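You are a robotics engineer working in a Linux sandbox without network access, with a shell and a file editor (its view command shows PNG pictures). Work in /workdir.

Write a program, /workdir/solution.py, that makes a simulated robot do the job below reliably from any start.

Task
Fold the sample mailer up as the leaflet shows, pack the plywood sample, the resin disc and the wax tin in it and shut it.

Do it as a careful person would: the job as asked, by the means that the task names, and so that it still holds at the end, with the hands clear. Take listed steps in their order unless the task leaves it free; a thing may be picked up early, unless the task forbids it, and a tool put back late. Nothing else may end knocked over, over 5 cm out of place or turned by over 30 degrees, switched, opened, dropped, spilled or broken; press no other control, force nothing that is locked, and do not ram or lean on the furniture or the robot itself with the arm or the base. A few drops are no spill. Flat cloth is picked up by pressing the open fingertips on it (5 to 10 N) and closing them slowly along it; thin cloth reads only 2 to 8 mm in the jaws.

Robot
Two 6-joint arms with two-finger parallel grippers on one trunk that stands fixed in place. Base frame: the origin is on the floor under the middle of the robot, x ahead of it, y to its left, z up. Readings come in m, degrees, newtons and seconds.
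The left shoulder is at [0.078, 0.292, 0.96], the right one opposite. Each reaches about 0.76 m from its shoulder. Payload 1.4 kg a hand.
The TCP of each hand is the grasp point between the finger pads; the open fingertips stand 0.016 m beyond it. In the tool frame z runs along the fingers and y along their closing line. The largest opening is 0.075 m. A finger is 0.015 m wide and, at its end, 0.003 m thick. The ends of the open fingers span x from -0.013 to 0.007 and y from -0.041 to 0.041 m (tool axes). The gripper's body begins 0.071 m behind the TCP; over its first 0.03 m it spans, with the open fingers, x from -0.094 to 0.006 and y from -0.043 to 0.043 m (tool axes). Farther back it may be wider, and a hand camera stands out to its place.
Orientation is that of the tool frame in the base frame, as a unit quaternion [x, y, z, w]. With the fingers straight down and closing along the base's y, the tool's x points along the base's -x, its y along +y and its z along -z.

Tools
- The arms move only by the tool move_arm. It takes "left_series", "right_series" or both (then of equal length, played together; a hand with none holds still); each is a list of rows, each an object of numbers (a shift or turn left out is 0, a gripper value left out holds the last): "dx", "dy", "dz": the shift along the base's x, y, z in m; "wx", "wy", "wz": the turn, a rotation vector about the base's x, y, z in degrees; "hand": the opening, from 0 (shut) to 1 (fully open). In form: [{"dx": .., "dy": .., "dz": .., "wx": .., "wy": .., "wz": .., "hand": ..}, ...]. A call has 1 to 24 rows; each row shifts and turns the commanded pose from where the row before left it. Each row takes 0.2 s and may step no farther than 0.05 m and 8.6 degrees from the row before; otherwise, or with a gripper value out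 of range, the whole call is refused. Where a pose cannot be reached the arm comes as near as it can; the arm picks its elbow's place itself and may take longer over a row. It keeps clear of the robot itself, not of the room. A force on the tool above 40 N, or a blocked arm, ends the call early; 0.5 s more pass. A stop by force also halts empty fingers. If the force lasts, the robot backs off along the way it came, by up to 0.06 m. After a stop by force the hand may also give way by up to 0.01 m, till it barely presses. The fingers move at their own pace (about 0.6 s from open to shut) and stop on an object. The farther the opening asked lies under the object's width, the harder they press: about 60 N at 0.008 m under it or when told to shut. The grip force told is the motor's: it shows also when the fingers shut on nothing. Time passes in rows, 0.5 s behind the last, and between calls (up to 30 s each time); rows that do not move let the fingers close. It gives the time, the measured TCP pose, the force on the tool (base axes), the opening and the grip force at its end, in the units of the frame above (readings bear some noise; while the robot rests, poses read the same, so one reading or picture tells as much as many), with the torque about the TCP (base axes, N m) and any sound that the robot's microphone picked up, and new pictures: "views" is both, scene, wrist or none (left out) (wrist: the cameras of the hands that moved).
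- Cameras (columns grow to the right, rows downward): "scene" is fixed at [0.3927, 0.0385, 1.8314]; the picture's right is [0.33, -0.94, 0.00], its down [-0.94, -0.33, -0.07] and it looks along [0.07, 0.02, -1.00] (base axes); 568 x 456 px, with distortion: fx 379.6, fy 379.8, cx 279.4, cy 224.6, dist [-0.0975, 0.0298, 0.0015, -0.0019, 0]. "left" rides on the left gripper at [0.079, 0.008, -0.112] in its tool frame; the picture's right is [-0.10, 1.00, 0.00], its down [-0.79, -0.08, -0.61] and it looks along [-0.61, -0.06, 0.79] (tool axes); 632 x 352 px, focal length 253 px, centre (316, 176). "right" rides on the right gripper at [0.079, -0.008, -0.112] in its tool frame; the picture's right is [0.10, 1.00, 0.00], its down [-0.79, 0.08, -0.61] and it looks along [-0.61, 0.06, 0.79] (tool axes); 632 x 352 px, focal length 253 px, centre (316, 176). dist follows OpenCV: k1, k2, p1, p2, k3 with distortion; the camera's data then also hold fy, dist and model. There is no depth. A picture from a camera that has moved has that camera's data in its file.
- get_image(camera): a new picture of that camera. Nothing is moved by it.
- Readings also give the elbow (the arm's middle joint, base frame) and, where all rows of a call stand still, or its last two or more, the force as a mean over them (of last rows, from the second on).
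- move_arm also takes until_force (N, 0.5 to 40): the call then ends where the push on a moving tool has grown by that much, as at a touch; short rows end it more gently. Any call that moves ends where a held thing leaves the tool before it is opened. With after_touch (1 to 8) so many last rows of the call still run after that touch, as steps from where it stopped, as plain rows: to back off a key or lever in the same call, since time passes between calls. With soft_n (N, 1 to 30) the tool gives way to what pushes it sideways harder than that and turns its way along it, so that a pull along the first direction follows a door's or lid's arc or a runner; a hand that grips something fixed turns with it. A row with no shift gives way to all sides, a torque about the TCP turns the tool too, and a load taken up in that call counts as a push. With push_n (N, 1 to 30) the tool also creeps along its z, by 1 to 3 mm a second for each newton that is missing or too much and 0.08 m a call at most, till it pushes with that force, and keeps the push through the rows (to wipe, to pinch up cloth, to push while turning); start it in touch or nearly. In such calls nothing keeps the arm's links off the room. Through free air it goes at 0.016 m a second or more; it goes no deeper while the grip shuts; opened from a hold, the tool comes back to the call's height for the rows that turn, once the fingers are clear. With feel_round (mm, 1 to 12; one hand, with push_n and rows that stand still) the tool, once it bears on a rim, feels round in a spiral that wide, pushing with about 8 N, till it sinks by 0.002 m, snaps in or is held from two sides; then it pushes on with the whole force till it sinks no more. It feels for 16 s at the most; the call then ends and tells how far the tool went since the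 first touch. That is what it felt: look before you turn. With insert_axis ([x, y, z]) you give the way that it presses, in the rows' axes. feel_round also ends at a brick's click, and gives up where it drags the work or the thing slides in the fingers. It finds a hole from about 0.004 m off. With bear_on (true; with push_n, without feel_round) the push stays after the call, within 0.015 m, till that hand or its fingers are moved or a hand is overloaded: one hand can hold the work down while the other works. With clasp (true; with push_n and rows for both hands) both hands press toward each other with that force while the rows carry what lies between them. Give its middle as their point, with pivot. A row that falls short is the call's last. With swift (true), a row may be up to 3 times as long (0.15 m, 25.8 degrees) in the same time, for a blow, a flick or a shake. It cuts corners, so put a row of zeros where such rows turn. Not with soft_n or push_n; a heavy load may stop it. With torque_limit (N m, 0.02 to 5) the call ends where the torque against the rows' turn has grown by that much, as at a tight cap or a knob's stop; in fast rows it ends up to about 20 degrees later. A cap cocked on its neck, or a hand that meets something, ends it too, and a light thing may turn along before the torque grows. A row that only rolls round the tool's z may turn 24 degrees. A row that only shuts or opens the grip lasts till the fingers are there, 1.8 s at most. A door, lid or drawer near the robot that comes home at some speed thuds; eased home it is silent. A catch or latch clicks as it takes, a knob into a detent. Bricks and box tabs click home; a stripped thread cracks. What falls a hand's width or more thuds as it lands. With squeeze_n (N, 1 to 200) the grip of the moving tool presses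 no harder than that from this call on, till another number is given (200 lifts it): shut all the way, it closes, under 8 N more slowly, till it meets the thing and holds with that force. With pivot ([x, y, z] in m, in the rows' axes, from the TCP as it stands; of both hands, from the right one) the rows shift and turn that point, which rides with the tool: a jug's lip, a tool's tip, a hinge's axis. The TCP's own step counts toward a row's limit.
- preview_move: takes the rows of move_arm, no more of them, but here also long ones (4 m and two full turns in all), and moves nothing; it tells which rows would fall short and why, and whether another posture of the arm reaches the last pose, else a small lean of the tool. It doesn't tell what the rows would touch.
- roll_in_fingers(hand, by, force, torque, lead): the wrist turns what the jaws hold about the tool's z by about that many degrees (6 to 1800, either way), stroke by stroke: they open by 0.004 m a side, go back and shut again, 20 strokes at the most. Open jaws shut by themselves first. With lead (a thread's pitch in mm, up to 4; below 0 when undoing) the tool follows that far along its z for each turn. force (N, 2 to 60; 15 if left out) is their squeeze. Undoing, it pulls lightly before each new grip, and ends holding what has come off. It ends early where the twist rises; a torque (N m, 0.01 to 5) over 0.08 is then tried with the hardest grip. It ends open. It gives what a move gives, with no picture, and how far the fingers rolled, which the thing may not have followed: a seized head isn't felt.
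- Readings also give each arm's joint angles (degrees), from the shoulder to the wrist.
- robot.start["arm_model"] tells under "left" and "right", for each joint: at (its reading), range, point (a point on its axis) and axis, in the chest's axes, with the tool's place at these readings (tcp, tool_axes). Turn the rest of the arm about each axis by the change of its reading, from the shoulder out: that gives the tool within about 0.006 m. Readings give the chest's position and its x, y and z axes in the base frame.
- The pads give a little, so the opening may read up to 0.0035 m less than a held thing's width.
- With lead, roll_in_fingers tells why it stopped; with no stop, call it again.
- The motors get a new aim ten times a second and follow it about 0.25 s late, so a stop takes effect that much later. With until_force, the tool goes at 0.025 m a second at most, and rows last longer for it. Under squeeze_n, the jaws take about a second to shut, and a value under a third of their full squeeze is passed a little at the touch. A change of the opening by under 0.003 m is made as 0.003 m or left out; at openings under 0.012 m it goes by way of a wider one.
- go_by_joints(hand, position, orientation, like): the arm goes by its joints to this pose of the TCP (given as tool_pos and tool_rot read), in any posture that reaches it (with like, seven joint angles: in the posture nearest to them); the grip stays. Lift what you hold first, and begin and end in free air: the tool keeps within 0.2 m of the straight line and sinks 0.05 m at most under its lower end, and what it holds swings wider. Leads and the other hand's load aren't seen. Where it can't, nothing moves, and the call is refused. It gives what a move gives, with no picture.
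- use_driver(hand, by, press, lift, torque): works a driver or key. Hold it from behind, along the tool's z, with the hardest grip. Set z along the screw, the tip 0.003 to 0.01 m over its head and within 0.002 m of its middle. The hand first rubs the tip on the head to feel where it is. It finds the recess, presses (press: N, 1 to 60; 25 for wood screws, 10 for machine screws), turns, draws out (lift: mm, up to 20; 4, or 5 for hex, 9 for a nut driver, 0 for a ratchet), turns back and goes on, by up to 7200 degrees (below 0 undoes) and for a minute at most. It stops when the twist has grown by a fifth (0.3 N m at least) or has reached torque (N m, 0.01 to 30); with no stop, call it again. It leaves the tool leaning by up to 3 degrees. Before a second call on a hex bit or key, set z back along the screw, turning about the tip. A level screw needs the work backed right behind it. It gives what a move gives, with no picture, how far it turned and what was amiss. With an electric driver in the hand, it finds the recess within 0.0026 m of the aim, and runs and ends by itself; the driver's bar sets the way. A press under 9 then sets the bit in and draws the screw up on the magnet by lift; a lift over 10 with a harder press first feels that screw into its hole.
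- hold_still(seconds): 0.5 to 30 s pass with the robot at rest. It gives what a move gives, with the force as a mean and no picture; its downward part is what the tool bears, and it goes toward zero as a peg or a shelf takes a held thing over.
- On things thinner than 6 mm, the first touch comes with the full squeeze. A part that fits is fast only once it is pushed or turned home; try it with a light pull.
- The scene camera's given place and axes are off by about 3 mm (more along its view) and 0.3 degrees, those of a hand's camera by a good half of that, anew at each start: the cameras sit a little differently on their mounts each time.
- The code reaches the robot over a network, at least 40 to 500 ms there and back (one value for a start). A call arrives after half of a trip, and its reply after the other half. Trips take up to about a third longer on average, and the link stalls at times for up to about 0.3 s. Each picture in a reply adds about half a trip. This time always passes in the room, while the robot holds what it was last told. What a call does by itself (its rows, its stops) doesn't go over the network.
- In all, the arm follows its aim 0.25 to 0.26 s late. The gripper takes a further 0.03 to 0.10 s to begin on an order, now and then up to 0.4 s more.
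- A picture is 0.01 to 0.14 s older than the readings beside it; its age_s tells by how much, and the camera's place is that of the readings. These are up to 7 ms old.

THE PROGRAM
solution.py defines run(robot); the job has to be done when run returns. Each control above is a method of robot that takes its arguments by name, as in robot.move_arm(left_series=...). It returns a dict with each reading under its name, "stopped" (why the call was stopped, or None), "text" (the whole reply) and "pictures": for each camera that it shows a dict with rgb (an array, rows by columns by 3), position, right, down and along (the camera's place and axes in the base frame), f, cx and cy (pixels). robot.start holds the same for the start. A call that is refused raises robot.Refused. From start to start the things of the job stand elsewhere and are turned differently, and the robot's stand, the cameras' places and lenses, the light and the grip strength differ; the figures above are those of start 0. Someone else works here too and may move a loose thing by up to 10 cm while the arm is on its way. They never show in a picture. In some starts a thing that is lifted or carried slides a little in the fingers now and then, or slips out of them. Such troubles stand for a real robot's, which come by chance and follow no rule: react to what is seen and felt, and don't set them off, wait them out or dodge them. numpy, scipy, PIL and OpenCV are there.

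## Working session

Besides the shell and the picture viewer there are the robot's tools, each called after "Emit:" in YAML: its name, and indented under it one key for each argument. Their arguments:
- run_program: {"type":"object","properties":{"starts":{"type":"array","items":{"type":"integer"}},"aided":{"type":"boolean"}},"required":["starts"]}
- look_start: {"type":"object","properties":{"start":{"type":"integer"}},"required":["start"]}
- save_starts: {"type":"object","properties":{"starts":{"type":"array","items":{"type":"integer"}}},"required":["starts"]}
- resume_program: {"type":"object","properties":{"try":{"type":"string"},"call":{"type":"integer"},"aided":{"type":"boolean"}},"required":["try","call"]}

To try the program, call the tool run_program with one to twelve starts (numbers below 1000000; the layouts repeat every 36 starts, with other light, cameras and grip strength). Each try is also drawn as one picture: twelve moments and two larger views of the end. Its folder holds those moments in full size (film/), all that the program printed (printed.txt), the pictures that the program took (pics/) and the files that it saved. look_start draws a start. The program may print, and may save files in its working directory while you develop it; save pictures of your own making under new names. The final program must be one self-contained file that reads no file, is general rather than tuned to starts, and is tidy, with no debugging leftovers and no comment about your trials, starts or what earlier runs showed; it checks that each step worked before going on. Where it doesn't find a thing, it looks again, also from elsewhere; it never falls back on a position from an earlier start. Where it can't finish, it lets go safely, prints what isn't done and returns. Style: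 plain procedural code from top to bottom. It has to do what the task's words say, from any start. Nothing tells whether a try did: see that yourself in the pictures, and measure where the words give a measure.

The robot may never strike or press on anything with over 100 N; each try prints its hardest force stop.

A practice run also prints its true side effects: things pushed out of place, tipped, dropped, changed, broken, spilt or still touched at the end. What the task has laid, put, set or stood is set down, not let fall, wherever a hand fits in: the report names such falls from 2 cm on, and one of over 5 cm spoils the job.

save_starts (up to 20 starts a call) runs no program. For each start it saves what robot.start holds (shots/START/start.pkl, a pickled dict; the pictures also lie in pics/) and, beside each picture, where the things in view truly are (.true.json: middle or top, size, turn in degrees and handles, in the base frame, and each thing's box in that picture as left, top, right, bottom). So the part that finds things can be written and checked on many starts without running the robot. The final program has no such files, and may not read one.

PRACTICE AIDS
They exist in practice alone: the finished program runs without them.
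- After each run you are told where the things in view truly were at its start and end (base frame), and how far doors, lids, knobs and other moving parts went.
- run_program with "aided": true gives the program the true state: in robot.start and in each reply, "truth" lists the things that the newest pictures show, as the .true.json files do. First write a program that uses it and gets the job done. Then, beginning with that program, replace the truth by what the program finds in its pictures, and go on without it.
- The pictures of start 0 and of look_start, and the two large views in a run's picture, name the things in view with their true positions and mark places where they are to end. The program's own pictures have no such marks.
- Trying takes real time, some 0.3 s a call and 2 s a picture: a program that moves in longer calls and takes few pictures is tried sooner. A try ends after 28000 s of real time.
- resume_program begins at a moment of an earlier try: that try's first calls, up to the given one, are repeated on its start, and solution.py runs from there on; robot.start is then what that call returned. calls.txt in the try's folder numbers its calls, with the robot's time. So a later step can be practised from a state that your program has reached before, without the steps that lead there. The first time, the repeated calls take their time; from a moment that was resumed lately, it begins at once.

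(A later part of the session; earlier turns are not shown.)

```bash
cd /workdir && cat src/c_move.py src/d_find.py
```

```text
# ---------------------------------------------------------------- moving
# A pose is (TCP position, tool axes, opening), truly, in the base frame.

def take(reply):
    S["reply"] = reply
    S["clicks"] += reply["text"].count("click")
    return reply


def command_for(hand, position, tool):
    """The pose to ask for so that the hand truly gets to this one."""
    q = inverse(hand, position, tool)
    return forward(hand, q - S["x"][OFFSETS[hand]])[:2]


def aimed(hand):
    """The true pose that the hand was last sent to."""
    position, tool, opening = S["sent"][hand]
    return (*forward(hand, inverse(hand, position, tool) + S["x"][OFFSETS[hand]])[:2], opening)


def margin(hand, pose):
    """Degrees left to the nearest joint limit at this pose."""
    q = inverse(hand, pose[0], pose[1]) - S["x"][OFFSETS[hand]]
    return min((q - RANGE[:, 0]).min(), (RANGE[:, 1] - q).min())


def move(speed=150.0, **paths):
    """Takes one hand or both through their lists of poses, in step."""
    options = {key: paths.pop(key) for key in list(paths) if key not in HANDS}
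    rows = {hand: [] for hand in paths}
    for k in range(max(len(path) for path in paths.values())):
        legs, count = {}, 1.0
        for hand, path in paths.items():
            position, tool, opening = path[min(k, len(path) - 1)]
            position, tool = command_for(hand, position, tool)
            shift, spin = position - S["sent"][hand][0], turn_between(S["sent"][hand][1], tool)
            count = max(count, np.linalg.norm(shift) / (0.2 * speed), np.linalg.norm(spin) / 8.4)
            legs[hand], S["sent"][hand] = (shift, spin, opening), (position, tool, opening)
        count = int(np.ceil(count - 1e-6))
        for hand, (shift, spin, opening) in legs.items():
            values = [*(shift / count / 1000), *(spin / count), min(1.0, opening / 75)]
            rows[hand] += [dict(zip(("dx", "dy", "dz", "wx", "wy", "wz", "hand"), map(float, values)))] * count
    for first in range(0, max(len(series) for series in rows.values()), 24):
        reply = take(S["robot"].move_arm(**{hand + "_series": series[first:first + 24]
                                            for hand, series in rows.items()}, **options))
        if reply["stopped"] or "out of reach" in reply["text"]:
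            for hand in HANDS:
                S["sent"][hand] = (*read_pose(hand), S["sent"][hand][2])
            return False
    return True


def shifted(pose, shift):
    return pose[0] + shift, pose[1], pose[2]


def press(hand, force, stiffness=6.0, reach=26.0):
    """Lowers a hand in small steps till it bears on something with this force; False if it meets nothing firm."""
    top, depth = aimed(hand), 0.0
    while depth < reach:
        missing = force - lift_force(hand)
        if missing < -4 or missing < 2 and true_arm(hand)[0][2] > top[0][2] - depth + 0.8:
            return True
        depth += np.clip(missing / stiffness, 1.0, 3.5)
        if not go(hand, shifted(top, [0, 0, -depth]), speed=40):
            break
    return False


def held(heading, lean=0.0, toward=0.0):
    """Tool axes: the camera looks along heading, and the hand leans from upright towards a direction."""
    return turn([-lean * sin(toward), lean * cos(toward), 0]) @ turn([0, 0, heading]) @ DOWN


def at(hand, tip, tool, opening=0.0, finger=0):
    """A pose given in the mailer's frame as for the right hand, mirrored for the left.

    tip is the place of the middle between the fingertips, or, with finger, of the pad's end on that side."""
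    position = np.array(tip, float) - tool @ (TIP + [0, finger * opening / 2, 0])
    if hand == "left":
        position, tool = position * [-1, 1, 1], np.diag([-1.0, 1, 1]) @ tool @ np.diag([1.0, -1, 1])
    r, origin = mailer_frame()
    return origin + r @ position, r @ tool, opening


def local(hand, pose, finger=0):
    """Where the fingertip is in this pose, in the terms of at()."""
    r, origin = mailer_frame()
    side = -SIDE[hand]
    return r.T @ (pose[0] + pose[1] @ (TIP + [0, side * finger * pose[2] / 2, 0]) - origin) * [side, 1, 1]


def tip_of(hand, finger=0):
    return local(hand, (*true_arm(hand)[:2], S["reply"][hand + "_opening"] * 1000), finger)


def balls(hand, pose):
    """The hand and forearm as balls: centre and radius."""
    position, tool, _ = pose
    _, _, points, axes = forward(hand, inverse(hand, position, tool))
    local = np.array([[-3, 0, 0, 14], [-14, 0, -40, 26], [-20, 22, -86, 30], [-20, -22, -86, 30], [-68, 22, -86, 30],
                      [-68, -22, -86, 30], [-44, 0, -130, 40], [30, 0, -125, 18], [78, 0, -120, 22]], float)
    links = [[*points[4], 45], [*(points[3] + points[4]) / 2, 45], [*(points[4] + 60 * SIDE[hand] * axes[4]), 36]]
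    links += [[*(points[3] + (points[2] - points[3]) * k / 5), 45] for k in range(6)]
    return np.vstack([np.c_[position + local[:, :3] @ tool.T, local[:, 3]], links])


def apart(a, b):
    return (np.linalg.norm(a[:, None, :3] - b[:, :3], axis=2) - a[:, 3:] - b[:, 3]).min()


def reachable(hand, pose):
    """Whether the arm gets to this pose with its joints off their limits and its wrist off the chest."""
    if margin(hand, pose) < 5:
        return False
    wrist = balls(hand, pose)[:12]
    beyond = np.maximum(0, np.c_[wrist[:, 0] - 168, abs(wrist[:, 1]) - 400, abs(wrist[:, 2] - 885) - 35])
    return (np.linalg.norm(beyond, axis=1) - wrist[:, 3]).min() > 25


def go(hand, *poses, speed=150.0, **options):
    return move(speed, **{hand: list(poses)}, **options)


def finger_skin(opening):
    """Points on the surface of both fingers, in the tool frame."""
    z = np.arange(14, -60, -1.5)
    back, thick = (np.interp(-z, (-14, 12, 60), values) for values in ((-5, -25.6, -60), (2.3, 6.4, 24)))
    return np.vstack([np.c_[back + (7 - back) * a, s * (opening / 2 + thick * b), z]
                      for a in (0, 0.33, 0.67, 1) for b in (0, 1) for s in (1, -1)])


def against(hand, panel, spot, angles, tool, gap=0.0, opening=0.0, finger=0, level=False):
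    """The pose in which a finger just touches a panel's outer face, its tip opposite a spot of the flat blank.

    As in at(), all is given as for the right hand. With level, the finger is not put lower than the spot."""
    r, shift = panel_frames(angles)[panel]
    away = -r[:, 2]
    if level and away[2] < 0:
        away = away * [1, 1, 0] / np.hypot(*away[:2])
    skin, ray = finger_skin(opening), r.T @ away
    skin = [*spot, 0] + (skin[finger * skin[:, 1] >= 0] - TIP - [0, finger * opening / 2, 0]) @ (r.T @ tool).T
    backs = -skin[:, 2] / ray[2]
    corners = cv2.convexHull(PANELS[panel][3][:, :2].astype(np.float32))[:, 0]
    runs, offsets = np.roll(corners, -1, 0) - corners, (skin + backs[:, None] * ray)[:, None, :2] - corners
    inside = (runs[:, 0] * offsets[..., 1] - runs[:, 1] * offsets[..., 0] >= 0).all(1)
    return at(hand, r @ [*spot, 0] + shift + away * (backs[inside].max(initial=0) + gap), tool, opening, finger)


def hold(hand, spot, tool, force=22):
    """Presses the card down at a spot, and keeps pressing while the other hand works."""
    for _ in range(3):
        place = at(hand, (*spot, 6), tool)[0]
        go(hand, at(hand, (*spot, 70), tool))
        may_have_slid(1, 0.5)
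        look(hand)
        if np.linalg.norm(at(hand, (*spot, 6), tool)[0] - place) < 10:
            break
        let_go(hand, 40)
    go(hand, at(hand, (*spot, 6), tool))
    if not (press(hand, force) or press(hand, force, 10)):
        raise Trouble(f"the {hand} hand cannot hold the mailer down")


def wait(seconds):
    take(S["robot"].hold_still(seconds=seconds))


def lift_force(hand):
    return S["reply"][hand + "_force"][2]


def let_go(hand, rise=50.0):
    go(hand, shifted(aimed(hand), [0, 0, rise]))


def follow(hand, poses, lead=(0, 0, 0), speed=120):
    """Takes a hand through these poses against a load: each aim leads its pose by what the hand trailed before.

    Returns False, at once, where the hand is blocked."""
    lead = np.array(lead, float)
    for pose in poses:
        arrived = go(hand, shifted(pose, lead), speed=speed) or "left the tool" in S["reply"]["text"]
        miss = pose[0] - true_arm(hand)[0]
        if not arrived or miss[2] < -7:
            return False
        lead = np.clip(lead + 0.8 * miss, [-28, -28, -7], [28, 28, 10])
    return True


# ---------------------------------------------------------------- finding things on the table

PLY, DISC, TIN = "plywood sample", "resin disc", "wax tin"
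SIZE = {PLY: (45, 70), DISC: (44, 44), TIN: (48, 48)}
HEIGHT = {PLY: 18, DISC: 16, TIN: 18}
CELL = 4.0
XS, YS = np.arange(0, 930, CELL), np.arange(-660, 661, CELL)


def filled(shape, polygons):
    """A mask of polygons that are given in rows and columns."""
    mask = np.zeros(shape, np.uint8)
    for polygon in polygons:
        cv2.fillPoly(mask, [np.round(polygon[:, 1::-1] * 8).astype(np.int32)], 1, shift=3)
    return mask


def shadow_of_mailer(cam, yaw, height=0.0):
    """The mailer's panels as the camera sees them against a level plane, counted from the mailer's origin."""
    origin, r = mailer_frame()[1], turn([0, 0, yaw])
    eye, polygons = cam["place"] - origin, []
    for (a, b), (_, _, _, corners) in zip(panel_frames(folds()).values(), PANELS.values()):
        points = (corners @ a.T + b) @ r.T
        polygons.append(eye + (points - eye) * (eye[2] - height) / np.maximum(eye[2] - points[:, 2:], 15))
    return polygons


def find_mailer(view):
    """Searches the whole table for the mailer's outline and sets its pose; returns how well it fits, up to 1."""
    logs = from_above(view, XS, YS)
    evidence = np.nan_to_num(2 * card_map(view, logs) - 1)
    evidence[(XS < S.get("edge", 0))[:, None] | np.zeros(len(YS), bool)] = 0
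    evidence, best = np.pad(evidence, 70), (-1.0,)
    for yaw in range(-180, 180, 4):
        inside = filled((141, 141), [polygon / CELL + 70 for polygon in shadow_of_mailer(view["cam"], yaw)])
        ring = cv2.dilate(inside, np.ones((11, 11))) - inside
        score = cv2.matchTemplate(evidence, np.float32(inside / inside.sum() - ring / ring.sum()), cv2.TM_CCORR) / 2
        i, j = np.unravel_index(score.argmax(), score.shape)
        best = max(best, (score[i, j], XS[i], YS[j], yaw))
    for index, spread in enumerate((6, 6, 3)):
        reset(index, best[1 + index], spread)
    return best[0]


def find_table_edge(views):
    """The x of the table's front edge: where the table's grey gives way to the floor and the robot's base."""
    xs, ys, votes = np.arange(130, 420, 2.0), np.arange(-440, 441, CELL), 0
    for view in views:
        logs = from_above(view, xs, ys)
        red = hues(view, logs)[0]
        grey = abs(red) < 0.11
        level = np.median(logs[..., 1][grey & (xs > 330)[:, None]])
        votes += np.where(grey & (abs(logs[..., 1] - level) < 0.45), 1, np.where(red < 0.32, -1, 0)).sum(1)
    return xs[np.cumsum(votes).argmin()]


def find_leaflet(view):
    """A mask of the table where the leaflet stands."""
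    logs = from_above(view, XS, YS)
    red, far = hues(view, logs)[0], (XS > 500)[:, None]
    level = np.median(logs[..., 1][(abs(red) < 0.11) & (abs(XS - 480) < 90)[:, None] & (abs(YS) < 400)])
    white = cv2.morphologyEx(np.uint8(far & (logs[..., 1] > level + 0.3) & (red < 0.25)), cv2.MORPH_OPEN,
                             np.ones((3, 3)))
    count, labels, stats, _ = cv2.connectedComponentsWithStats(cv2.dilate(white, np.ones((5, 5))))
    if count < 2 or stats[1:, 4].max() < 600:
        return np.zeros(white.shape, np.uint8)
    cells = np.argwhere((labels == 1 + stats[1:, 4].argmax()) & (white > 0))
    return filled(white.shape, [cv2.convexHull(cells.astype(np.int32))[:, 0].astype(float)])


def footprint(item, yaw):
    """The item's outline about its middle."""
    width, length = SIZE[item]
    if item == PLY:
        points = np.array([[-1, -1], [1, -1], [1, 1], [-1, 1]]) * [width / 2, length / 2]
    else:
        points = np.array([[cos(a), sin(a)] for a in range(0, 360, 15)]) * width / 2
    return points @ turn([0, 0, yaw])[:2, :2].T


def free_room(without=()):
    """For each cell of the table, the distance to the leaflet or the nearest sample."""
    taken = S["leaflet"] | filled(S["leaflet"].shape, [(footprint(item, yaw) + [x - XS[0], y - YS[0]]) / CELL
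                                                       for item, (x, y, yaw) in S["items"].items()
                                                       if item not in without])
    return np.minimum(cv2.distanceTransform(1 - taken, cv2.DIST_L2, 5), 500) * CELL


def room_at(room, places):
    """The free room at places that are given as complex numbers."""
    return room[np.clip(np.round((places.real - XS[0]) / CELL).astype(int), 0, len(XS) - 1),
                np.clip(np.round((places.imag - YS[0]) / CELL).astype(int), 0, len(YS) - 1)]


def item_map(item, view, xs, ys, height):
    """On a level grid, 1 where the colour is the item's, else 0, and NaN behind the robot."""
    logs = from_above(view, xs, ys, height)
    red, green = hues(view, logs)
    if item == TIN:
        return np.clip((green - 0.15) / 0.3, 0, 1) * (logs[..., 1] > 3.3)
    if item == DISC:
        return np.clip((-green - 0.26) / 0.15, 0, 1) * (red > 0.5) * (logs[..., 0] > 3.6)
    corner, step = mailer_frame()[1] - [xs[0], ys[0], 0], xs[1] - xs[0]
    card = filled(red.shape, [(polygon + corner) / step
                              for polygon in shadow_of_mailer(view["cam"], S["x"][POSE][2], height)])
    card = cv2.dilate(card, np.ones((int(4 / step) * 2 + 1,) * 2)) > 0
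    wood = np.where(card, (red + green - 0.255) / 0.05, (red - 0.12) / 0.15)
    return np.clip(wood, 0, 1) * (green > -0.36) * (red > 0.12) * (logs[..., 0] > 3.4)


def fit_item(item, view, near, reach, step, level, hidden):
    """The best match of an item's outline within reach of a place: its score, up to 1, and its x, y and yaw."""
    half, middle = int(66 / step), level + HEIGHT[item] / 2
    xs, ys = (np.arange(centre - reach - 66, centre + reach + 66.5, step) for centre in near[:2])
    evidence = np.nan_to_num(item_map(item, view, xs, ys, middle), nan=hidden).astype(np.float32)
    eye, best = view["cam"]["place"] - [*near[:2], TABLE], (-1.0,)
    places = xs[:, None] + 1j * ys
    usable = ((room_at(free_room(SIZE), places) > 15) & (places.real > S["edge"])
              & (abs(places - 60 - 300j * np.sign(ys)) < 730))
    for yaw in [0] if item != PLY else np.arange(-90, 90, 6) if hidden == 0 else near[2] + np.arange(-8, 9):
        rims = [eye[:2] + (footprint(item, yaw) - eye[:2]) * (eye[2] - middle) / max(eye[2] - z, 20)
                for z in (level, level + HEIGHT[item])]
        hull = cv2.convexHull(np.float32(np.vstack(rims)))[:, 0]
        inside = filled((2 * half + 1,) * 2, [hull * (1 - step / 50) / step + half])
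        ring = cv2.dilate(inside, cv2.getStructuringElement(cv2.MORPH_ELLIPSE, (int(9 / step) * 2 + 1,) * 2)) - inside
        score = cv2.matchTemplate(evidence, np.float32(inside / inside.sum() - ring / ring.sum()), cv2.TM_CCORR)
        score *= usable[half:-half, half:-half]
        i, j = np.unravel_index(score.argmax(), score.shape)
        best = max(best, (score[i, j], xs[i + half], ys[j + half], yaw))
    return best[0], np.array(best[1:], float)


def find_item(item, view, near=(440, 0), reach=560, level=0.0):
    """Where an item lies in this view: how well it fits, up to 1, and its x, y and yaw."""
    score, place = fit_item(item, view, near, reach, 3.0, level, 0.0)
    return score, fit_item(item, view, place, 12, 1.0, level, 0.5)[1]


def find_in_box(item, view):
    """As find_item, on the box's floor. That has the plywood's hue, so the plywood is found by its light top."""
    origin = mailer_frame()[1]
    if item != PLY:
        return find_item(item, view, origin, 75, CARD)
    xs, ys = origin[0] + np.arange(-80, 81), origin[1] + np.arange(-125, 126)
    light = from_above(view, xs, ys, CARD + HEIGHT[PLY])[..., 1]
    light, best = np.nan_to_num(light, nan=np.nanmedian(light)), (-1.0,)
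    for yaw in S["x"][POSE][2] + np.arange(-30, 31, 3):
        top = filled((101, 101), [footprint(PLY, yaw) + 50])
        rim, ring = top - cv2.erode(top, np.ones((7, 7))), cv2.dilate(top, np.ones((7, 7))) - top
        score = cv2.matchTemplate(light, np.float32(rim / rim.sum() - ring / ring.sum()), cv2.TM_CCORR)
        i, j = np.unravel_index(score.argmax(), score.shape)
        best = max(best, (score[i, j], xs[i + 50], ys[j + 50], yaw))
    return 1.5 * best[0], np.array(best[1:])
```

```bash
cd /workdir && cat src/e_arrange.py
```

```text
# ---------------------------------------------------------------- arranging the table

HAND_FOR = {PLY: "right", DISC: "right", TIN: "left"}
PACKING_LEAN = {PLY: 31, DISC: 39, TIN: 25}
GRASP_HEIGHT = 7.0
MIDDLE = 45j
FRICTION_RADIUS = 135.0
WORK_X = 397.0


def pose_at(place, height, tool, opening=0.0):
    """The pose with the fingertips at this height over a place of the table."""
    return np.array([*place[:2], TABLE + height]) - tool @ TIP, tool, opening


def bearing_of(hand, place):
    return np.degrees(np.arctan2(place[1] - 300 * SIDE[hand], place[0] - 60))


def aside(hand, x=300, y=390):
    return pose_at((x, y * SIDE[hand]), 200, held(-75 * SIDE[hand], 8, 180), 75)


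def way_to(hand, pose, height):
    """Up to a height, across with the wrist turning the way it can, and down to the pose."""
    start, end = (shifted(p, [0, 0, max(0, TABLE + height - (p[0] + p[1] @ TIP)[2])]) for p in (aimed(hand), pose))
    tool = forward(hand, (inverse(hand, *start[:2]) + inverse(hand, *end[:2])) / 2)[1]
    return [start, ((start[0] + end[0]) / 2, tool, start[2]), end, pose]


def travel(hand, pose, height=70, speed=200):
    return go(hand, *way_to(hand, pose, height), speed=speed)


def sweep_views():
    """Views of the whole table by all cameras, with the hands out of the way, and again from other places."""
    for x, y in ((300, 390), (260, 520), (450, 330), (250, 230)):
        move(250, **{hand: way_to(hand, aside(hand, x, y), 200) for hand in HANDS})
        yield [shoot(name) for name in ("scene", *HANDS)]


def search_mailer():
    for views in sweep_views():
        before = belief()
        if find_mailer(views[0]) > 0.3 and look("scene") > 0.6:
            return views
        S.update(before)
    raise Trouble("the mailer is not to be seen")


def search_items(items):
    missing = list(items)
    for views in sweep_views():
        for item in list(missing):
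            score, place = max((find_item(item, view) for view in views), key=lambda found: found[0])
            if score > 0.45:
                S["items"][item] = place
                missing.remove(item)
        if not missing:
            return
    raise Trouble(f"the {missing[0]} is not to be seen")


def survey():
    """Finds the mailer, the table's edge, the leaflet and the samples, and learns how the wrists truly stand."""
    views = search_mailer()
    S["leaflet"] = find_leaflet(views[0])
    middle = mailer_frame()[1] + mailer_frame()[0] @ [0, MIDDLE.imag, 0]
    for height, out, turned in ((130, 170, 0), (70, 160, 35)):
        paths = {}
        for hand in HANDS:
            place = np.array([np.clip(middle[0] - 110 + 2 * turned, 260, 430), np.clip(middle[1], -60, 110) + out * SIDE[hand]])
            heading = np.degrees(np.arctan2(*(middle[:2] - place)[::-1]))
            paths[hand] = [pose_at(place, height, held(np.clip(heading, -85, 85), 8, 180), 75)]
        move(250, **paths)
        look(*HANDS)
    S["edge"] = find_table_edge(next(sweep_views()))
    search_items(SIZE)


def grasp_for(item, place, leans):
    """The heading and lean with which the hand can take or put the item at this place, or None."""
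    hand, room = HAND_FOR[item], free_room([item])
    bearing = bearing_of(hand, place)
    if item == PLY:
        headings = sorted((place[2] + 90, place[2] - 90), key=lambda heading: abs(wrap(heading - bearing)))
    else:
        headings = [bearing - SIDE[hand] * angle for angle in (60, 30, 0, 90, -30, -60)]
    for least in (14, 4):
        for lean in leans:
            for heading in headings:
                tool = held(heading, lean, heading + 180)
                fingers = complex(*place[:2]) + np.array([37j, -37j]) * np.exp(1j * np.radians(heading))
                if room_at(room, fingers).min() > least and all(
                        reachable(hand, pose_at(place, height, tool)) for height in (0, 65)):
                    return heading, lean
    return None


def draw_near(item):
    """Hooks the fingers behind an item that lies too far away, and draws it towards the shoulder."""
    hand, place = HAND_FOR[item], S["items"][item]
    bearing = bearing_of(hand, place)
    tool, outward = held(bearing - 90 * SIDE[hand], 52, bearing + 180), np.array([cos(bearing), sin(bearing), 0])
    behind = place + outward * ((footprint(item, place[2]) @ outward[:2]).max() + 24)
    if margin(hand, pose_at(behind, 35, tool)) < 0:
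        raise Trouble(f"the {item} lies out of reach")
    if not travel(hand, pose_at(behind, 8, tool), 40, 120):
        return
    go(hand, pose_at(behind - 130 * outward, 8, tool), speed=80)
    go(hand, pose_at(behind - 115 * outward, 70, tool))
    S["items"][item] = place - 120 * outward


def holds(item):
    return -6 < S["reply"][HAND_FOR[item] + "_opening"] * 1000 - SIZE[item][0] < 4


def tip_height(hand):
    return (true_arm(hand)[0] + true_arm(hand)[1] @ TIP)[2] - TABLE


def pick(item, leans):
    """Takes an item off the table; returns the lean of the grasp, or None where no grasp of these leans reaches it."""
    hand, opening = HAND_FOR[item], SIZE[item][0] + 26
    ahead, missed = 0.0, False
    for _ in range(8):
        grasp = grasp_for(item, S["items"][item], leans)
        if grasp is None:
            return None
        heading, lean = grasp
        tool, forward_way = held(heading, lean, heading + 180), np.array([cos(heading), sin(heading), 0])
        travel(hand, pose_at(S["items"][item], 60, tool, opening), 70)
        score, place = find_item(item, shoot(hand), S["items"][item], 130)
        say(f'see {item} {score:.2f} {place} was {S["items"][item]} grasp {heading:.0f} {lean}')
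        if score < 0.4:
            search_items([item])
            continue
        moved, S["items"][item] = place - S["items"][item], place
        if missed and abs(moved @ forward_way) > 5:
            ahead += 3 * np.sign(moved @ forward_way)
        twist, missed = wrap(2 * moved[2]) / 2, False
        if np.hypot(*moved[:2]) > 22 or abs(twist) > 15 or grasp_for(item, place, [lean]) is None:
            continue
        tool, place = turn([0, 0, twist]) @ tool, place + forward_way * (ahead + lean / 8) * (item != PLY)
        go(hand, pose_at(place, 32, tool, opening), speed=90)
        if go(hand, pose_at(place, GRASP_HEIGHT, tool, opening), speed=70):
            go(hand, pose_at(place, GRASP_HEIGHT, tool), squeeze_n=25)
            S["grasp height"] = max(GRASP_HEIGHT, tip_height(hand))
            go(hand, pose_at(place, S["grasp height"] + 29, tool), speed=90)
            say(f'lifted {item} at {S["grasp height"]:.1f}', hand)
            if holds(item):
                S["carried"] = item
                return lean
        go(hand, pose_at(place, GRASP_HEIGHT + 4, tool, opening), pose_at(place, 60, tool, opening), squeeze_n=200)
        missed = True
    raise Trouble(f"the {item} cannot be picked up")


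def release(item, play):
    """Lowers the item till it stands, and opens the fingers by so much."""
    hand = HAND_FOR[item]
    press(hand, 6, 3)
    go(hand, (*aimed(hand)[:2], SIZE[item][0] + play), squeeze_n=200)
    S["carried"] = None


def carry(item, place, tool):
    """Carries the item in the hand to a place, just high enough to pass over the others."""
    hand, height = HAND_FOR[item], S["grasp height"] + 29
    travel(hand, pose_at(place, height, tool), height, 130)


def set_down(item, place, tool):
    """Sets the item in the hand down at a place of the table; False if it has slipped out on the way."""
    hand = HAND_FOR[item]
    carry(item, place, tool)
    if not holds(item):
        go(hand, (*aimed(hand)[:2], 75), squeeze_n=200)
        S["carried"] = None
        return False
    go(hand, pose_at(place, S["grasp height"] + 6, tool), speed=70)
    release(item, 20)
    let_go(hand, 55)
    S["items"][item] = np.array(place, float)
    return True


def park(item):
    """Puts an item aside, clear of the folding, and turned so that it is easy to pack."""
    hand = HAND_FOR[item]
    for _ in range(5):
        lean = pick(item, (min(31, PACKING_LEAN[item]), 15, 0, 30, 40, -15, -28))
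        if lean is None:
            draw_near(item)
            continue
        room, first = free_room([item]), max(S["edge"] + 65, 380 if item == PLY else 330)
        r, origin = mailer_frame()
        blank = (EDGE @ r.T + origin)[:, :2]
        for place in [(x, y * SIDE[hand], 90) for y in (410, 470) for x in np.arange(first, 560, 20)]:
            grasp = grasp_for(item, place, [lean])
            if (room_at(room, np.array(complex(*place[:2]))) > 80 and np.linalg.norm(blank - place[:2], axis=1).min() > 55
                    and grasp and grasp_for(item, place, [PACKING_LEAN[item]])):
                break
        else:
            place, grasp = S["items"][item], None
        if set_down(item, place, held(grasp[0], lean, grasp[0] + 180) if grasp else aimed(hand)[1]):
            say(f'parked {item} {np.array(place)}', hand)
            return
        search_items([item])
    raise Trouble(f"the {item} cannot be put aside")


def edge_pushes():
    """All pushes on the flat blank's rim, as complex numbers counted from its middle.

    Returns the rim, and for each push the finger's place, the outward direction there, the blank's shift and turn
    for each mm of the finger's way, and the length of that way."""
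    room = cv2.distanceTransform(1 - filled((600, 600), [panel[3] + 300 for panel in PANELS.values()]), cv2.DIST_L2, 5)
    free = room[tuple(np.round(EDGE + 18 * EDGE_NORMAL + 300).astype(int).T[:2])] > 16
    points, outward = EDGE @ [1, 1j, 0] - MIDDLE, EDGE_NORMAL @ [1, 1j, 0]
    straight = (np.roll(outward, 2) / np.roll(outward, -2)).real > 0.85
    chosen, slant, length = (grid.ravel() for grid in np.meshgrid(
        np.flatnonzero(free & straight)[::4], (-16, 0, 16), (12, 25, 42, 65, 95, 130, 175, 230)))
    force = -outward[chosen] * np.exp(1j * np.radians(slant))
    spin = (points[chosen].conj() * force).imag / FRICTION_RADIUS ** 2 + 1e-9
    speed = abs(force + 1j * spin * points[chosen])
    return points[free][::6], points[chosen] + 4 * outward[chosen], outward[chosen], force / speed, spin / speed, length


RIM, PUSH_AT, PUSH_OUT, PUSH_SHIFT, PUSH_SPIN, PUSH_LENGTH = edge_pushes()


def pushed(middle, facing, shares):
    """The blank's middle and facing after these shares of each push, and the finger's place."""
    spin = np.exp(1j * PUSH_SPIN * PUSH_LENGTH * np.array(shares)[:, None])
    middles = middle + facing * PUSH_SHIFT * (spin - 1) / (1j * PUSH_SPIN)
    return middles, facing * spin, middles + facing * spin * PUSH_AT


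def rate_pushes(middle, facing, goal, room):
    """The blank's middle and facing after each push, and how far it then is from the goal; infinite if unsafe."""
    middles, facings, fingers = pushed(middle, facing, (0, 0.25, 0.5, 0.75, 1))
    fingers[0] += 12 * facing * PUSH_OUT
    gaps = room_at(room, middles[..., None] + facings[..., None] * RIM).min(2)
    arm = fingers - 60 - 300j * np.sign(fingers[2].imag)
    outward = (np.diff(fingers, axis=0) / arm[1:]).real * abs(arm[1:]) / abs(np.diff(fingers, axis=0))
    safe = ((gaps.min(0) >= min(14, gaps[0, 0])) & (middles.real.min(0) > min(S["edge"] + 70, middle.real - 2))
            & (fingers.real.min(0) > max(S["edge"] + 16, 235)) & (room_at(room, fingers).min(0) > 45)
            & (abs(arm[1:]) < 530 - 100 * outward).all(0) & (abs(arm) < 640).all(0))
    away = np.hypot(abs((middles[-1] - goal).real + 0.6j * (middles[-1] - goal).imag), 220 * np.angle(facings[-1] * 1j))
    return middles[-1], facings[-1], np.where(safe, away, np.inf)


def push_tool(hand, track):
    """An attitude in which the fingertips trail the wrist all along this track, so that they cannot dig in."""
    way = (track[-1] - track[0]) / abs(track[-1] - track[0])
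    arm = track.mean() - 60 - 300j * SIDE[hand]
    runs = np.gradient(track) / abs(np.gradient(track))
    for back in (0, 14, 28, 40):
        lean = 24 * way - back * arm / abs(arm)
        for heading in sorted(-SIDE[hand] * np.array([25, 70, 115]), key=lambda a: abs(wrap(a - np.angle(way, deg=True)))):
            tool = held(heading, min(abs(lean), 48), np.angle(lean, deg=True))
            trail = ((tool @ [-44, 0, -180]) @ [1, 1j, 0] / runs).real
            if trail.min() > 35 and all(reachable(hand, pose_at((z.real, z.imag), height, tool))
                                        for z in track[[0, len(track) // 2, -1]] for height in (0, 60)):
                return tool
    return None


def plan_push(goal):
    """The push that, with the best one after it, takes the blank nearest to its goal."""
    r, origin = mailer_frame()
    facing, room = complex(*r[:2, 0]), free_room()
    middle = complex(*origin[:2]) + facing * MIDDLE
    middles, facings, first = rate_pushes(middle, facing, goal, room)
    order = np.argsort(first)[:np.isfinite(first).sum()]
    order = np.r_[order[:50], order[50:650:6]]
    costs = [0.25 * first[k] + min(first[k], rate_pushes(middles[k], facings[k], goal, room)[2].min() + 5) for k in order]
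    for k in order[np.argsort(costs)]:
        middles, facings, fingers = pushed(middle, facing, np.linspace(0, 1, int(PUSH_LENGTH[k] / 45) + 2))
        track = np.r_[fingers[0, k] + 12 * facing * PUSH_OUT[k], fingers[:, k]]
        hand = "left" if track.mean().imag > 0 else "right"
        tool = push_tool(hand, track)
        if tool is not None:
            end = middles[-1, k] - facings[-1, k] * MIDDLE
            return hand, tool, np.c_[track.real, track.imag], (end.real, end.imag, np.angle(facings[-1, k], deg=True))
    raise Trouble("the hands cannot get at the blank")


def blank_goal():
    """The pose for the flat blank: before the robot with the lid away, between the table's edge and the leaflet."""
    leaflet = XS[S["leaflet"][:, abs(YS) < 110].any(1)].min(initial=900)
    return np.array([max(min(WORK_X, leaflet - 266), S["edge"] + 92), 0, -90])


def slide_blank():
    """Pushes the flat blank by its rim till it lies at its goal."""
    goal = blank_goal()
    for _ in range(24):
        off = S["x"][POSE] - goal
        if abs(off[0]) < 9 and abs(off[1]) < 20 and abs(wrap(off[2])) < 3:
            S["x"][2] = wrap(S["x"][2])
            return
        hand, tool, track, end = plan_push(complex(*goal[:2]) - 1j * MIDDLE)
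        paths = {hand: way_to(hand, pose_at(track[0], 7, tool), 60)}
        if abs(aimed(OTHER[hand])[0][1]) < 380:
            go(OTHER[hand], aside(OTHER[hand]), speed=250)
        move(200, **paths)
        press(hand, 7, 3)
        level, lead = (aimed(hand)[0] + tool @ TIP)[2] - TABLE, np.zeros(2)
        lowest = level - 5
        for place in track[2:]:
            if not go(hand, pose_at(place + lead, level, tool), speed=110):
                break
            miss = pose_at(place, level, tool)[0] - true_arm(hand)[0]
            lead = np.clip(lead + 0.8 * miss[:2], -15, 15)
            level = max(lowest, level + np.clip((lift_force(hand) - 7) / 4, -1.5, 3))
        go(hand, shifted((*true_arm(hand)[:2], 0.0), [0, 0, 60]))
        S["x"][POSE] = end
        may_have_slid(12, 6)
        if not look("scene"):
            search_mailer()
        look(hand)
        say(f'{hand} planned {np.array(end)} est {S["x"][POSE]}')
    raise Trouble("the blank will not go to its place")
```

```bash
cd /workdir && cat src/f_fold.py
```

```text
# ---------------------------------------------------------------- folding

def check(crease, *names, slid=3.0):
    """Looks how a crease stands after it was bent, and where the mailer has slid to."""
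    may_have_slid(slid, slid / 2.5)
    share = look("scene", *names, guesses=[{crease: angle} for angle in range(0, 111, 10)])
    say('check ' + crease); est()
    if share < 0.5:
        raise Trouble("the mailer does not look as it should")
    return folds()[crease]


def stand_by(**places):
    """Takes the hands to places beside the mailer, each given as for at(), and makes sure how the mailer lies."""
    for _ in range(5):
        before = S["x"][POSE].copy()
        move(220, **{hand: way_to(hand, at(hand, *place), 110) for hand, place in places.items()})
        may_have_slid(2, 1)
        if look("scene", *HANDS) < 0.55:
            search_mailer()
        elif not put_right() and abs(S["x"][POSE] - before).max() < 15:
            return
    raise Trouble("the mailer does not stay where the hands can work on it")


def put_right():
    """Moves a mailer that has strayed back to where both hands can work on it; says whether it did."""
    goal = np.array([max(WORK_X, S["edge"] + 60), 0, -90])
    off = S["x"][POSE] - goal
    astray = abs(off[1]) > 55 or abs(off[2]) > 11
    if folds()["front"] < 15:
        if astray or abs(S["x"][0] - blank_goal()[0]) > 20:
            slide_blank()
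            return True
    elif folds()["front"] < 55:
        if abs(off[0]) > 14:
            shove_blank(-off[0])
            return True
    elif astray or not 382 < S["x"][0] < max(430, goal[0] + 16):
        slide_box(goal)
        return True
    return False


def shove_blank(way):
    """Shoves the blank away from the chest, or towards it, by the edges of both side walls."""
    sense = np.sign(way)
    tool, ahead = held(70, 14, 60) if way > 0 else held(90, 30, -90), mailer_frame()[0] @ [0, sense, 0]
    move(**{hand: way_to(hand, at(hand, (190, -60 * sense, 7), tool), 100) for hand in HANDS})
    for hand in HANDS:
        press(hand, 8, 3)
    move(60, **{hand: [shifted(aimed(hand), ahead * (abs(way) + 14) - [0, 0, 2])] for hand in HANDS})
    move(**{hand: [shifted(aimed(hand), -28 * ahead + [0, 0, rise]) for rise in (5, 100)] for hand in HANDS})
    S["x"][0] += way
    check("front", *HANDS, slid=8)


def grip_front(hand, force=24):
    """Takes the front wall between the jaws and presses the box on the table."""
    tool, y = held(180, 14, 0), -47.5 - 42 * cos(folds()["front"])
    go(hand, at(hand, (63, y - 12, 100), tool, 36), at(hand, (56, y, 72), tool, 36), at(hand, (48, y, 38), tool, 36))
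    go(hand, at(hand, (48, y, 38), tool))
    press(hand, force, 5)
    say('front gripped', hand)


def free_front(hand):
    go(hand, shifted(aimed(hand), [0, 0, true_arm(hand)[0][2] - aimed(hand)[0][2]]))
    go(hand, (*aimed(hand)[:2], 30))
    let_go(hand, 55)


def slide_box(goal):
    """Slides the box to a pose by its front wall."""
    hand = "left" if S["x"][1] > 0 else "right"
    move(220, **{OTHER[hand]: way_to(OTHER[hand], aside(OTHER[hand]), 130),
                 hand: way_to(hand, at(hand, (165, -50, 130), held(160, 20, 0), 36), 130)})
    grip_front(hand, 5)
    tip = tip_of(hand)
    S["x"][POSE] = goal
    go(hand, at(hand, tip, held(180, 14, 0)), speed=50)
    free_front(hand)
    go(hand, at(hand, (165, -50, 130), held(160, 20, 0), 36))
    check("front", hand, slid=8)


def poke(hand, name, y, tool, pushes, lift, enough):
    """Gets a flat panel to stand off the table, by a push on its edge and a quick lift through two places."""
    def pad(x, z):
        return at(hand, (x, y, z), tool, 60, -1)

    edge = 135.5 if name == "wing" else 219.0
    go(hand, pad(edge + 8, 45))
    look(hand)
    for push in pushes:
        go(hand, pad(edge + 7, 5))
        press(hand, 10, 4)
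        touch = level = tip_of(hand, -1)[2]
        for depth in (-5, 5, 13, push - 5, push):
            go(hand, pad(edge - depth, level), speed=40)
            level = max(touch - 2.5, level + np.clip((lift_force(hand) - 7) / 5, -1, 2.5))
        say(f'push {push} touch {touch:.1f} level {level:.1f}', hand, finger=-1)
        go(hand, pad(lift[0][0] - push, lift[0][1] + touch), pad(lift[1][0], lift[1][1] + touch), speed=250)
        wait(2)
        say('up', hand, finger=-1)
        go(hand, pad(edge, lift[1][1]), pad(edge + 12, 45))
        expect({hand + " " + name: 16}, 12)
        if name == "top":
            expect({hand + " outer": 2, hand + " inner": 2}, 3)
        may_have_slid(1.5, 0.7)
        look(hand)
        say('free', hand, finger=-1); est()
        if free_edge(hand, "wing" if name == "wing" else "inner", edge)[2] > enough:
            return
    raise Trouble(f"the {hand} {name} does not come up")


def free_edge(hand, panel, x):
    """Where the point of a panel is now that lay at this x when flat."""
    r, shift = panel_frames(own_folds(hand))["right " + panel]
    return r @ [x, 160 if panel == "wing" else 0, 0] + shift


def lid_tool(angle):
    return held(*[np.interp(angle, [0, 40, 75, 110, 146], values) for values in
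                  ([65, 62, 85, 130, 170], [52, 52, 48, 42, 35], [-25, -27, -10, 10, 20])])


def too_far(hand):
    """How far the flat wing lies beyond easy reach. The hands lean to the front the more, the farther that is."""
    x, y, _ = at(hand, (100, 166, 0), DOWN)[0]
    return np.clip(np.hypot(x - 60, y - 300 * SIDE[hand]) - 560, 0, 50)


def lift_by_wing(hand, crease, angle):
    """Slides a finger under the raised wing to its root, and bends the blank up about a crease that is held down."""
    far = too_far(hand)
    tool, y = held(80 - 0.25 * far, 54, -12 - 0.25 * far), 165 - 0.2 * far

    def root(lift, x=80):
        return at(hand, turn([lift, 0, 0]) @ [x, y - crease, 0] + [0, crease, 0], tool)

    go(hand, at(hand, (150, y, 60), tool), at(hand, (146, y, 5), tool))
    go(hand, at(hand, (89, y, 5), tool), speed=60)
    say('wedged', hand)
    go(hand, root(5, 84), *map(root, np.linspace(12, angle, 7)), speed=120)
    wait(3)
    say('lifted', hand)
    go(hand, *map(root, np.linspace(angle, 22, 6)[1:]))
    go(hand, root(18, 150))


def own_folds(hand, **changes):
    """The creases' angles with this hand's end of the box taken as the right one."""
    angles = {name.replace(hand, "right"): angle for name, angle in folds().items() if OTHER[hand] not in name}
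    return {**angles, **{name if name in PANELS else "right " + name.replace("_", " "): angle
                         for name, angle in changes.items()}}


def ear_tool(name, angle):
    if name == "front ear":
        return held(45, 33, -10)
    return held(*[np.interp(angle, [0, 45, 90, 120, 155], values) for values in
                  ([45, 45, 45, 48, 55], [43, 41, 42, 42, 42], [-15, -18, -55, -80, -92])])


def fold_ear(hand, name):
    """Sweeps an ear round till it nearly lies on its wall, so that it springs back to square."""
    def pose(angle, gap=0.0):
        return against(hand, "right " + name, (122, -64 if name == "front ear" else 66),
                       own_folds(hand, **{name: angle}), ear_tool(name, angle), gap)

    r, _ = mailer_frame()
    outward = r @ [-SIDE[hand], 0, 0]
    start = folds()[hand + " " + name]
    go(hand, shifted(pose(start, 10), 50 * outward + [0, 0, 50]), pose(start, 10))
    say('before', hand)
    follow(hand, map(pose, (25, 50, 75, 100, 122, 142, 157, 160)))
    wait(3)
    say('held', hand)
    go(hand, *[pose(angle, 4) for angle in (135, 110, 85, 65)])
    go(hand, shifted(pose(65, 4), 50 * outward + [0, 0, 50]))
    expect({hand + " " + name: 92}, 8)


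def push_front(hand, angles, seconds):
    """Bends the front wall in through these angles."""
    tool = held(180, 38, 0)

    def pose(angle, gap=0.0):
        spot = (38, -46.5 - np.interp(angle, [28, 60, 90], [26, 38, 47]))
        return against(hand, "front", spot, own_folds(hand, front=angle), tool, gap, level=True)

    start = folds()["front"]
    go(hand, shifted(pose(start, 12), [0, 0, 50]), pose(start, 12))
    follow(hand, map(pose, angles), mailer_frame()[0] @ [0, 12 if start < 50 else 3, 0])
    wait(seconds)
    say('held', hand)
    go(hand, *[pose(angle, 4) for angle in (130, 110, 90, 70) if angle < angles[-1]])
    go(hand, at(hand, (100, -100, 90), tool))
    expect({"front": 81}, 4)


def push_back(hand, angles, seconds):
    """Bends the back wall in through these angles, by a push on the far corner of the flap."""
    def pose(angle, gap=0.0):
        bent = np.interp(angle, [start, start + 20], [0, 10 if start < 55 else 4])
        return against(hand, "flap", (64, 215), own_folds(hand, back=angle, lid=bent), lid_tool(angle), gap)

    start, outward = folds()["back"], mailer_frame()[0] @ [-SIDE[hand], 0, 0]
    go(hand, at(hand, (200, 60, 150), lid_tool(start)), shifted(pose(start, 14), 100 * outward), pose(start, 14))
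    follow(hand, map(pose, angles))
    wait(seconds)
    say('held', hand)
    go(hand, *[pose(angle, 4) for angle in (125, 105, 85, 65) if angle < angles[-1]])
    go(hand, shifted(pose(65, 4), 110 * outward))
    expect({"back": 79, "lid": 2}, 4)


def flatten_wing(hand):
    """Pinches the wing that served as a handle flat against the lid, so that the side wall can roll past it."""
    r, shift = panel_frames(folds())["lid"]
    tool = turn([folds()["back"] + folds()["lid"] - 90, 0, 0]) @ held(180, 55, 0)

    def jaws(x, ahead, opening):
        return at(hand, r @ [x, 152, CARD / 2 + ahead] + shift, tool, opening)

    go(hand, at(hand, (190, 20, 130), held(160, 50, 0), 56), jaws(160, 12, 56), jaws(76, 12, 56))
    go(hand, jaws(76, 0, 0))
    wait(3)
    say('wing pinched', hand)
    go(hand, jaws(76, 6, 44))
    go(hand, jaws(160, 6, 44), at(hand, (190, 0, 130), held(130, 36, 0), 44))
    expect({hand + " wing": 14}, 6)


def tilted(tilt, lean=30):
    """Jaws across a side wall, the hand tilted outward, and leaning to the front to keep clear of the lid."""
    return turn([0, tilt, 0]) @ held(90, lean, -90)


def crease_side(hand):
    """Stands a side's inner wall up by a push on its edge, and bends it far back, so that it stays square."""
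    def pad(x, z, tilt):
        return at(hand, (x, -20, z), tilted(tilt, 26), 70, -1)

    if free_edge(hand, "inner", 219)[2] < 14:
        poke(hand, "top", -20, tilted(6, 26), (24, 26, 28, 28, 30, 32), [(210, 30), (175, 62)], 9)
    x, _, z = free_edge(hand, "inner", 219)
    z = max(6, z - 8)
    go(hand, pad(x + 12, z, 20), pad(x - 3, z, 20))
    go(hand, pad(194, max(z, 26), 20), pad(181, 46, 20), pad(163, 56, 22))
    go(hand, pad(147, 47, 28), pad(129, 41, 32), pad(113, 31, 35), pad(107, 20, 35))
    wait(3)
    say('over', hand, finger=-1)
    go(hand, pad(125, 36, 35), pad(150, 48, 28), pad(180, 45, 10), pad(195, 100, 10))
    expect({hand + " top": 88, hand + " inner": 5, hand + " outer": 2}, 6)


def raise_side(hand):
    """Lifts the outer wall by the standing inner wall, so that it stays off the table."""
    def grip(outer, opening=0.0):
        tilt = -0.1 * outer
        tip = 98.2 + 58 * cos(outer) + 36 * sin(tilt), -14, 1.3 + 58 * sin(outer) + 36 * cos(tilt)
        return at(hand, tip, tilted(tilt), opening)

    go(hand, shifted(grip(0, 44), [0, 0, 60]), grip(0, 44))
    go(hand, grip(0), squeeze_n=30)
    say('gripped', hand)
    go(hand, *map(grip, (15, 30, 45, 60, 76)))
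    wait(2)
    say('raised', hand)
    go(hand, *map(grip, (60, 45)))
    go(hand, grip(45, 50), squeeze_n=200)
    go(hand, at(hand, (135, -15, 125), tilted(0), 46), at(hand, (190, -15, 120), tilted(25), 46))
    expect({hand + " outer": 42, hand + " top": 66, hand + " inner": 0}, 8)


def across(hand, x, z, opening=0.0):
    return at(hand, (x, 0, z), tilted(0, 32), opening)


def roll_side(hand):
    """Takes the side's top between the jaws, rolls it over the ears and squeezes it; False where it is blocked."""
    def jaws(x, z, tilt, opening):
        return at(hand, (x, np.interp(z, [10, 38], [0, -8]) if tilt < 10 else -8 - tilt / 6, z),
                  tilted(tilt, 32 - tilt / 7), opening, -1)

    go(hand, jaws(215, 50, 52, 54), jaws(176, 18, 52, 54), jaws(150, 15, 52, 54))
    say('before', hand, finger=-1)
    if not follow(hand, [jaws(*values) for values in (
            (134, 28, 52, 54), (115, 43, 52, 54), (100, 48, 50, 54), (99, 48, 38, 54), (100, 44, 20, 52),
            (102, 38, 2, 48), (103, 24, 0, 44), (103, 12, 0, 40))]):
        say('BLOCKED', hand, finger=-1)
        go(hand, across(hand, 100, 95, 54))
        return False
    go(hand, across(hand, 89, 12, 30))
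    go(hand, across(hand, 89, 12), squeeze_n=200)
    go(hand, across(hand, 94, 12))
    tab(hand, 'squeezed')
    return True


def drag_inner(hand, wall, squeeze):
    """Draws the inner wall down with the jaws closed lightly across the side."""
    go(hand, across(hand, wall, 30, aimed(hand)[2]))
    go(hand, across(hand, wall, 30), squeeze_n=squeeze)
    for z in (24, 18, 12, 7):
        if not go(hand, across(hand, wall, z), speed=35) or lift_force(hand) > 27:
            break
    tab(hand, f'dragged {squeeze}')
    go(hand, (*aimed(hand)[:2], 20), squeeze_n=200)


def seat_tab(hand):
    """Works the squeezed inner wall down till its tab clicks into the slot, and then right home."""
    clicks, wall = S["clicks"], tip_of(hand)[0]
    go(hand, across(hand, wall, 12, 20))
    for squeeze in (17, 17, 24, 24):
        drag_inner(hand, wall, squeeze)
        if S["clicks"] > clicks:
            drag_inner(hand, wall, 17)
            break
    go(hand, across(hand, wall, max(20, tip_of(hand)[2]), 30))
    tab(hand, 'open')
    go(hand, at(hand, (wall, -7, 78), tilted(0), 30), at(hand, (wall, -10, 90), tilted(0), 30))


def lift_walls(holder, worker):
    """Gives the front and back creases a first bend, lifting the blank by a wing of the lid."""
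    stand_by(**{holder: ((90, 90, 110), held(120, 24, -45), 60), worker: ((170, 130, 100), held(90, 22, -77), 60)})
    if folds()["back"] > 28:
        return
    far = too_far(worker)
    if folds()[worker + " wing"] < 25:
        hold(holder, (58, 128), held(120, 24 + 0.1 * far, -45 - 0.3 * far))
        poke(worker, "wing", 166 - 0.2 * far, held(90, 22 + 0.22 * far, -77), (22, 23, 25, 25, 27, 29),
             [(130, 22), (101, 36)], 19)
    for crease, y, spot, tool, angle, enough in (
            ("front", -46.5, (-10, -59), held(175, 16 + 0.1 * far, -40 - 0.3 * far), 74, 22),
            ("back", 46.5, (45, 20), held(180, 34, -15), 87, 35)):
        if folds()[crease] > enough:
            continue
        for more in (0, 5, 9):
            go(holder, shifted(aimed(holder), [0, 0, 50]), at(holder, (50, 20, 90), tool))
            hold(holder, spot, tool, 20)
            may_have_slid(2, 1)
            look(worker)
            lift_by_wing(worker, y, angle + more)
            go(holder, shifted(aimed(holder), [0, 0, 12]), speed=15)
            move(**{holder: [shifted(aimed(holder), [0, 0, 50])],
                    worker: [at(worker, (190, 90, 120), held(85, 30, -12))]})
            expect({crease: enough + 7, worker + " wing": 32}, 6)
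            if check(crease, holder, worker, slid=10 if crease == "front" else 4) > enough:
                break
        else:
            raise Trouble(f"the {crease} wall does not lift")


def stand_walls(holder, worker):
    """Bends the front wall and then the back wall far in, so that they spring back upright."""
    for _ in range(3):
        stand_by(**{holder: ((150, 0, 100), held(160, 30, 0)), worker: ((190, -20, 110), held(130, 33, 0))})
        hold(holder, (45, 22), held(180, 30, 0), 30)
        go(worker, at(worker, (110, -112, 90), held(180, 36, 0)))
        may_have_slid(2, 1)
        look(worker)
        start = folds()["front"]
        push_front(worker, [start + 6, *[a for a in (48, 62, 77, 92, 107, 122, 136, 148, 150) if a > start + 10]], 8)
        let_go(holder, 70)
        if check("front", worker) > 75:
            break
    else:
        raise Trouble("the front wall does not stand")
    for _ in range(3):
        stand_by(**{holder: ((150, 15, 110), held(120, 30, -5)), worker: ((200, -20, 120), held(130, 36, 0))})
        hold(holder, (150, 25), held(90, 30, -5), 28)
        start = folds()["back"]
        push_back(worker, [start + 10, *[a for a in (70, 90, 108, 124, 136, 143) if a > start + 15]], 8)
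        let_go(holder, 70)
        if check("back", holder) > 74:
            break
    else:
        raise Trouble("the back wall does not stand")
    for _ in range(2):
        flatten_wing(worker)
        if check(worker + " wing", worker) < 19:
            break


def hold_bottom(holder, worker):
    """Presses the box down from inside, at the end that is not worked on."""
    tool = held(90, 31, -65)
    stand_by(**{holder: ((190, -22, 115), tool), worker: ((200, 0, 110), held(60, 35, -10))})
    go(holder, at(holder, (55, -18, 110), tool))
    hold(holder, (48, -2), tool, 25)
    may_have_slid(1, 0.5)


def leave_bottom(holder):
    tool = held(90, 31, -65)
    go(holder, *[at(holder, place, tool) for place in ((48, -4, 30), (50, -8, 80), (55, -18, 110), (190, -22, 115))])


def fold_ears(worker):
    hold_bottom(OTHER[worker], worker)
    for name in ("back ear", "front ear"):
        for _ in range(3):
            fold_ear(worker, name)
            expect({wall: folds()[wall] for wall in ("front", "back")}, 4)
            if check(worker + " " + name, worker, slid=1) > 72:
                break
        else:
            raise Trouble(f"the {worker} {name} does not stay in")
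    go(worker, at(worker, (200, 0, 110), held(60, 35, -10)))
    leave_bottom(OTHER[worker])


def square_walls(worker):
    """Nudges the front and back walls upright again, so that the ears lie where the side walls will come."""
    go(worker, at(worker, (200, 0, 130), held(70, 38, -10)))
    push_back(worker, (78, 88, 92), 1.5)
    go(worker, at(worker, (200, 0, 130), held(120, 38, 0)), at(worker, (130, -90, 110), held(180, 38, 0)))
    push_front(worker, (82, 89, 92), 1.5)
    go(worker, at(worker, (200, -40, 110), held(130, 20, 0)))
    say('squared')


def check_side(hand):
    """Looks how far a side has got: the angles of its outer wall and its top."""
    names = [hand + " " + name for name in ("outer", "top", "inner")]
    go(hand, at(hand, (190, -15, 110), tilted(15), 60))
    may_have_slid(1.5, 0.7)
    look(hand, "scene", guesses=[dict(zip(names, angles)) for angles in (
        (0, 0, 0), (2, 25, 4), (2, 55, 5), (2, 88, 5), (20, 75, 3), (45, 55, 3), (46, 58, 58), (89, 72, 104))])
    say('side'); est()
    return folds()[names[0]], folds()[names[1]]


def lock_side(worker):
    """Stands a side's outer wall up and rolls its inner wall in, till the tab clicks or two tries have failed."""
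    def of(*names):
        return [worker + " " + name for name in names]

    hold_bottom(OTHER[worker], worker)
    clicks, rolls, nudges = S["clicks"], 0, 0
    for _ in range(11):
        outer, top = check_side(worker)
        if outer < 28 and top < 62:
            crease_side(worker)
        elif outer < 28:
            raise_side(worker)
        elif not S["locked"] and nudges <= rolls + (folds()["back"] < 77):
            square_walls(worker)
            nudges += 1
        else:
            rolls += 1
            if roll_side(worker):
                seat_tab(worker)
            expect(dict(zip(of("outer", "top", "inner"), (89, 72, 104))), 8)
            if S["clicks"] > clicks or rolls == 2:
                break
    if S["clicks"] > clicks:
        S["locked"].append(worker)
        expect(dict.fromkeys(of("outer", "top", "inner", "front ear", "back ear"), 90), 2)
        expect({"front": 88, "back": 87.5}, 2)
        go(worker, at(worker, (170, -10, 110), tilted(15)))
    else:
        check_side(worker)
    leave_bottom(OTHER[worker])
    may_have_slid(4, 1.5)
    expect({hand + " wing": folds()[hand + " wing"] for hand in HANDS}, 6)
    look("scene", *HANDS)
    say(f'locked {S["locked"]}'); est()


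def lock_sides():
    """Locks both sides. One that will not click is tried again after the other, which squares the walls."""
    for worker in HANDS * 3:
        if worker not in S["locked"]:
            lock_side(worker)
    if len(S["locked"]) < 2:
        raise Trouble("a side wall's tab does not click into its slot")
```

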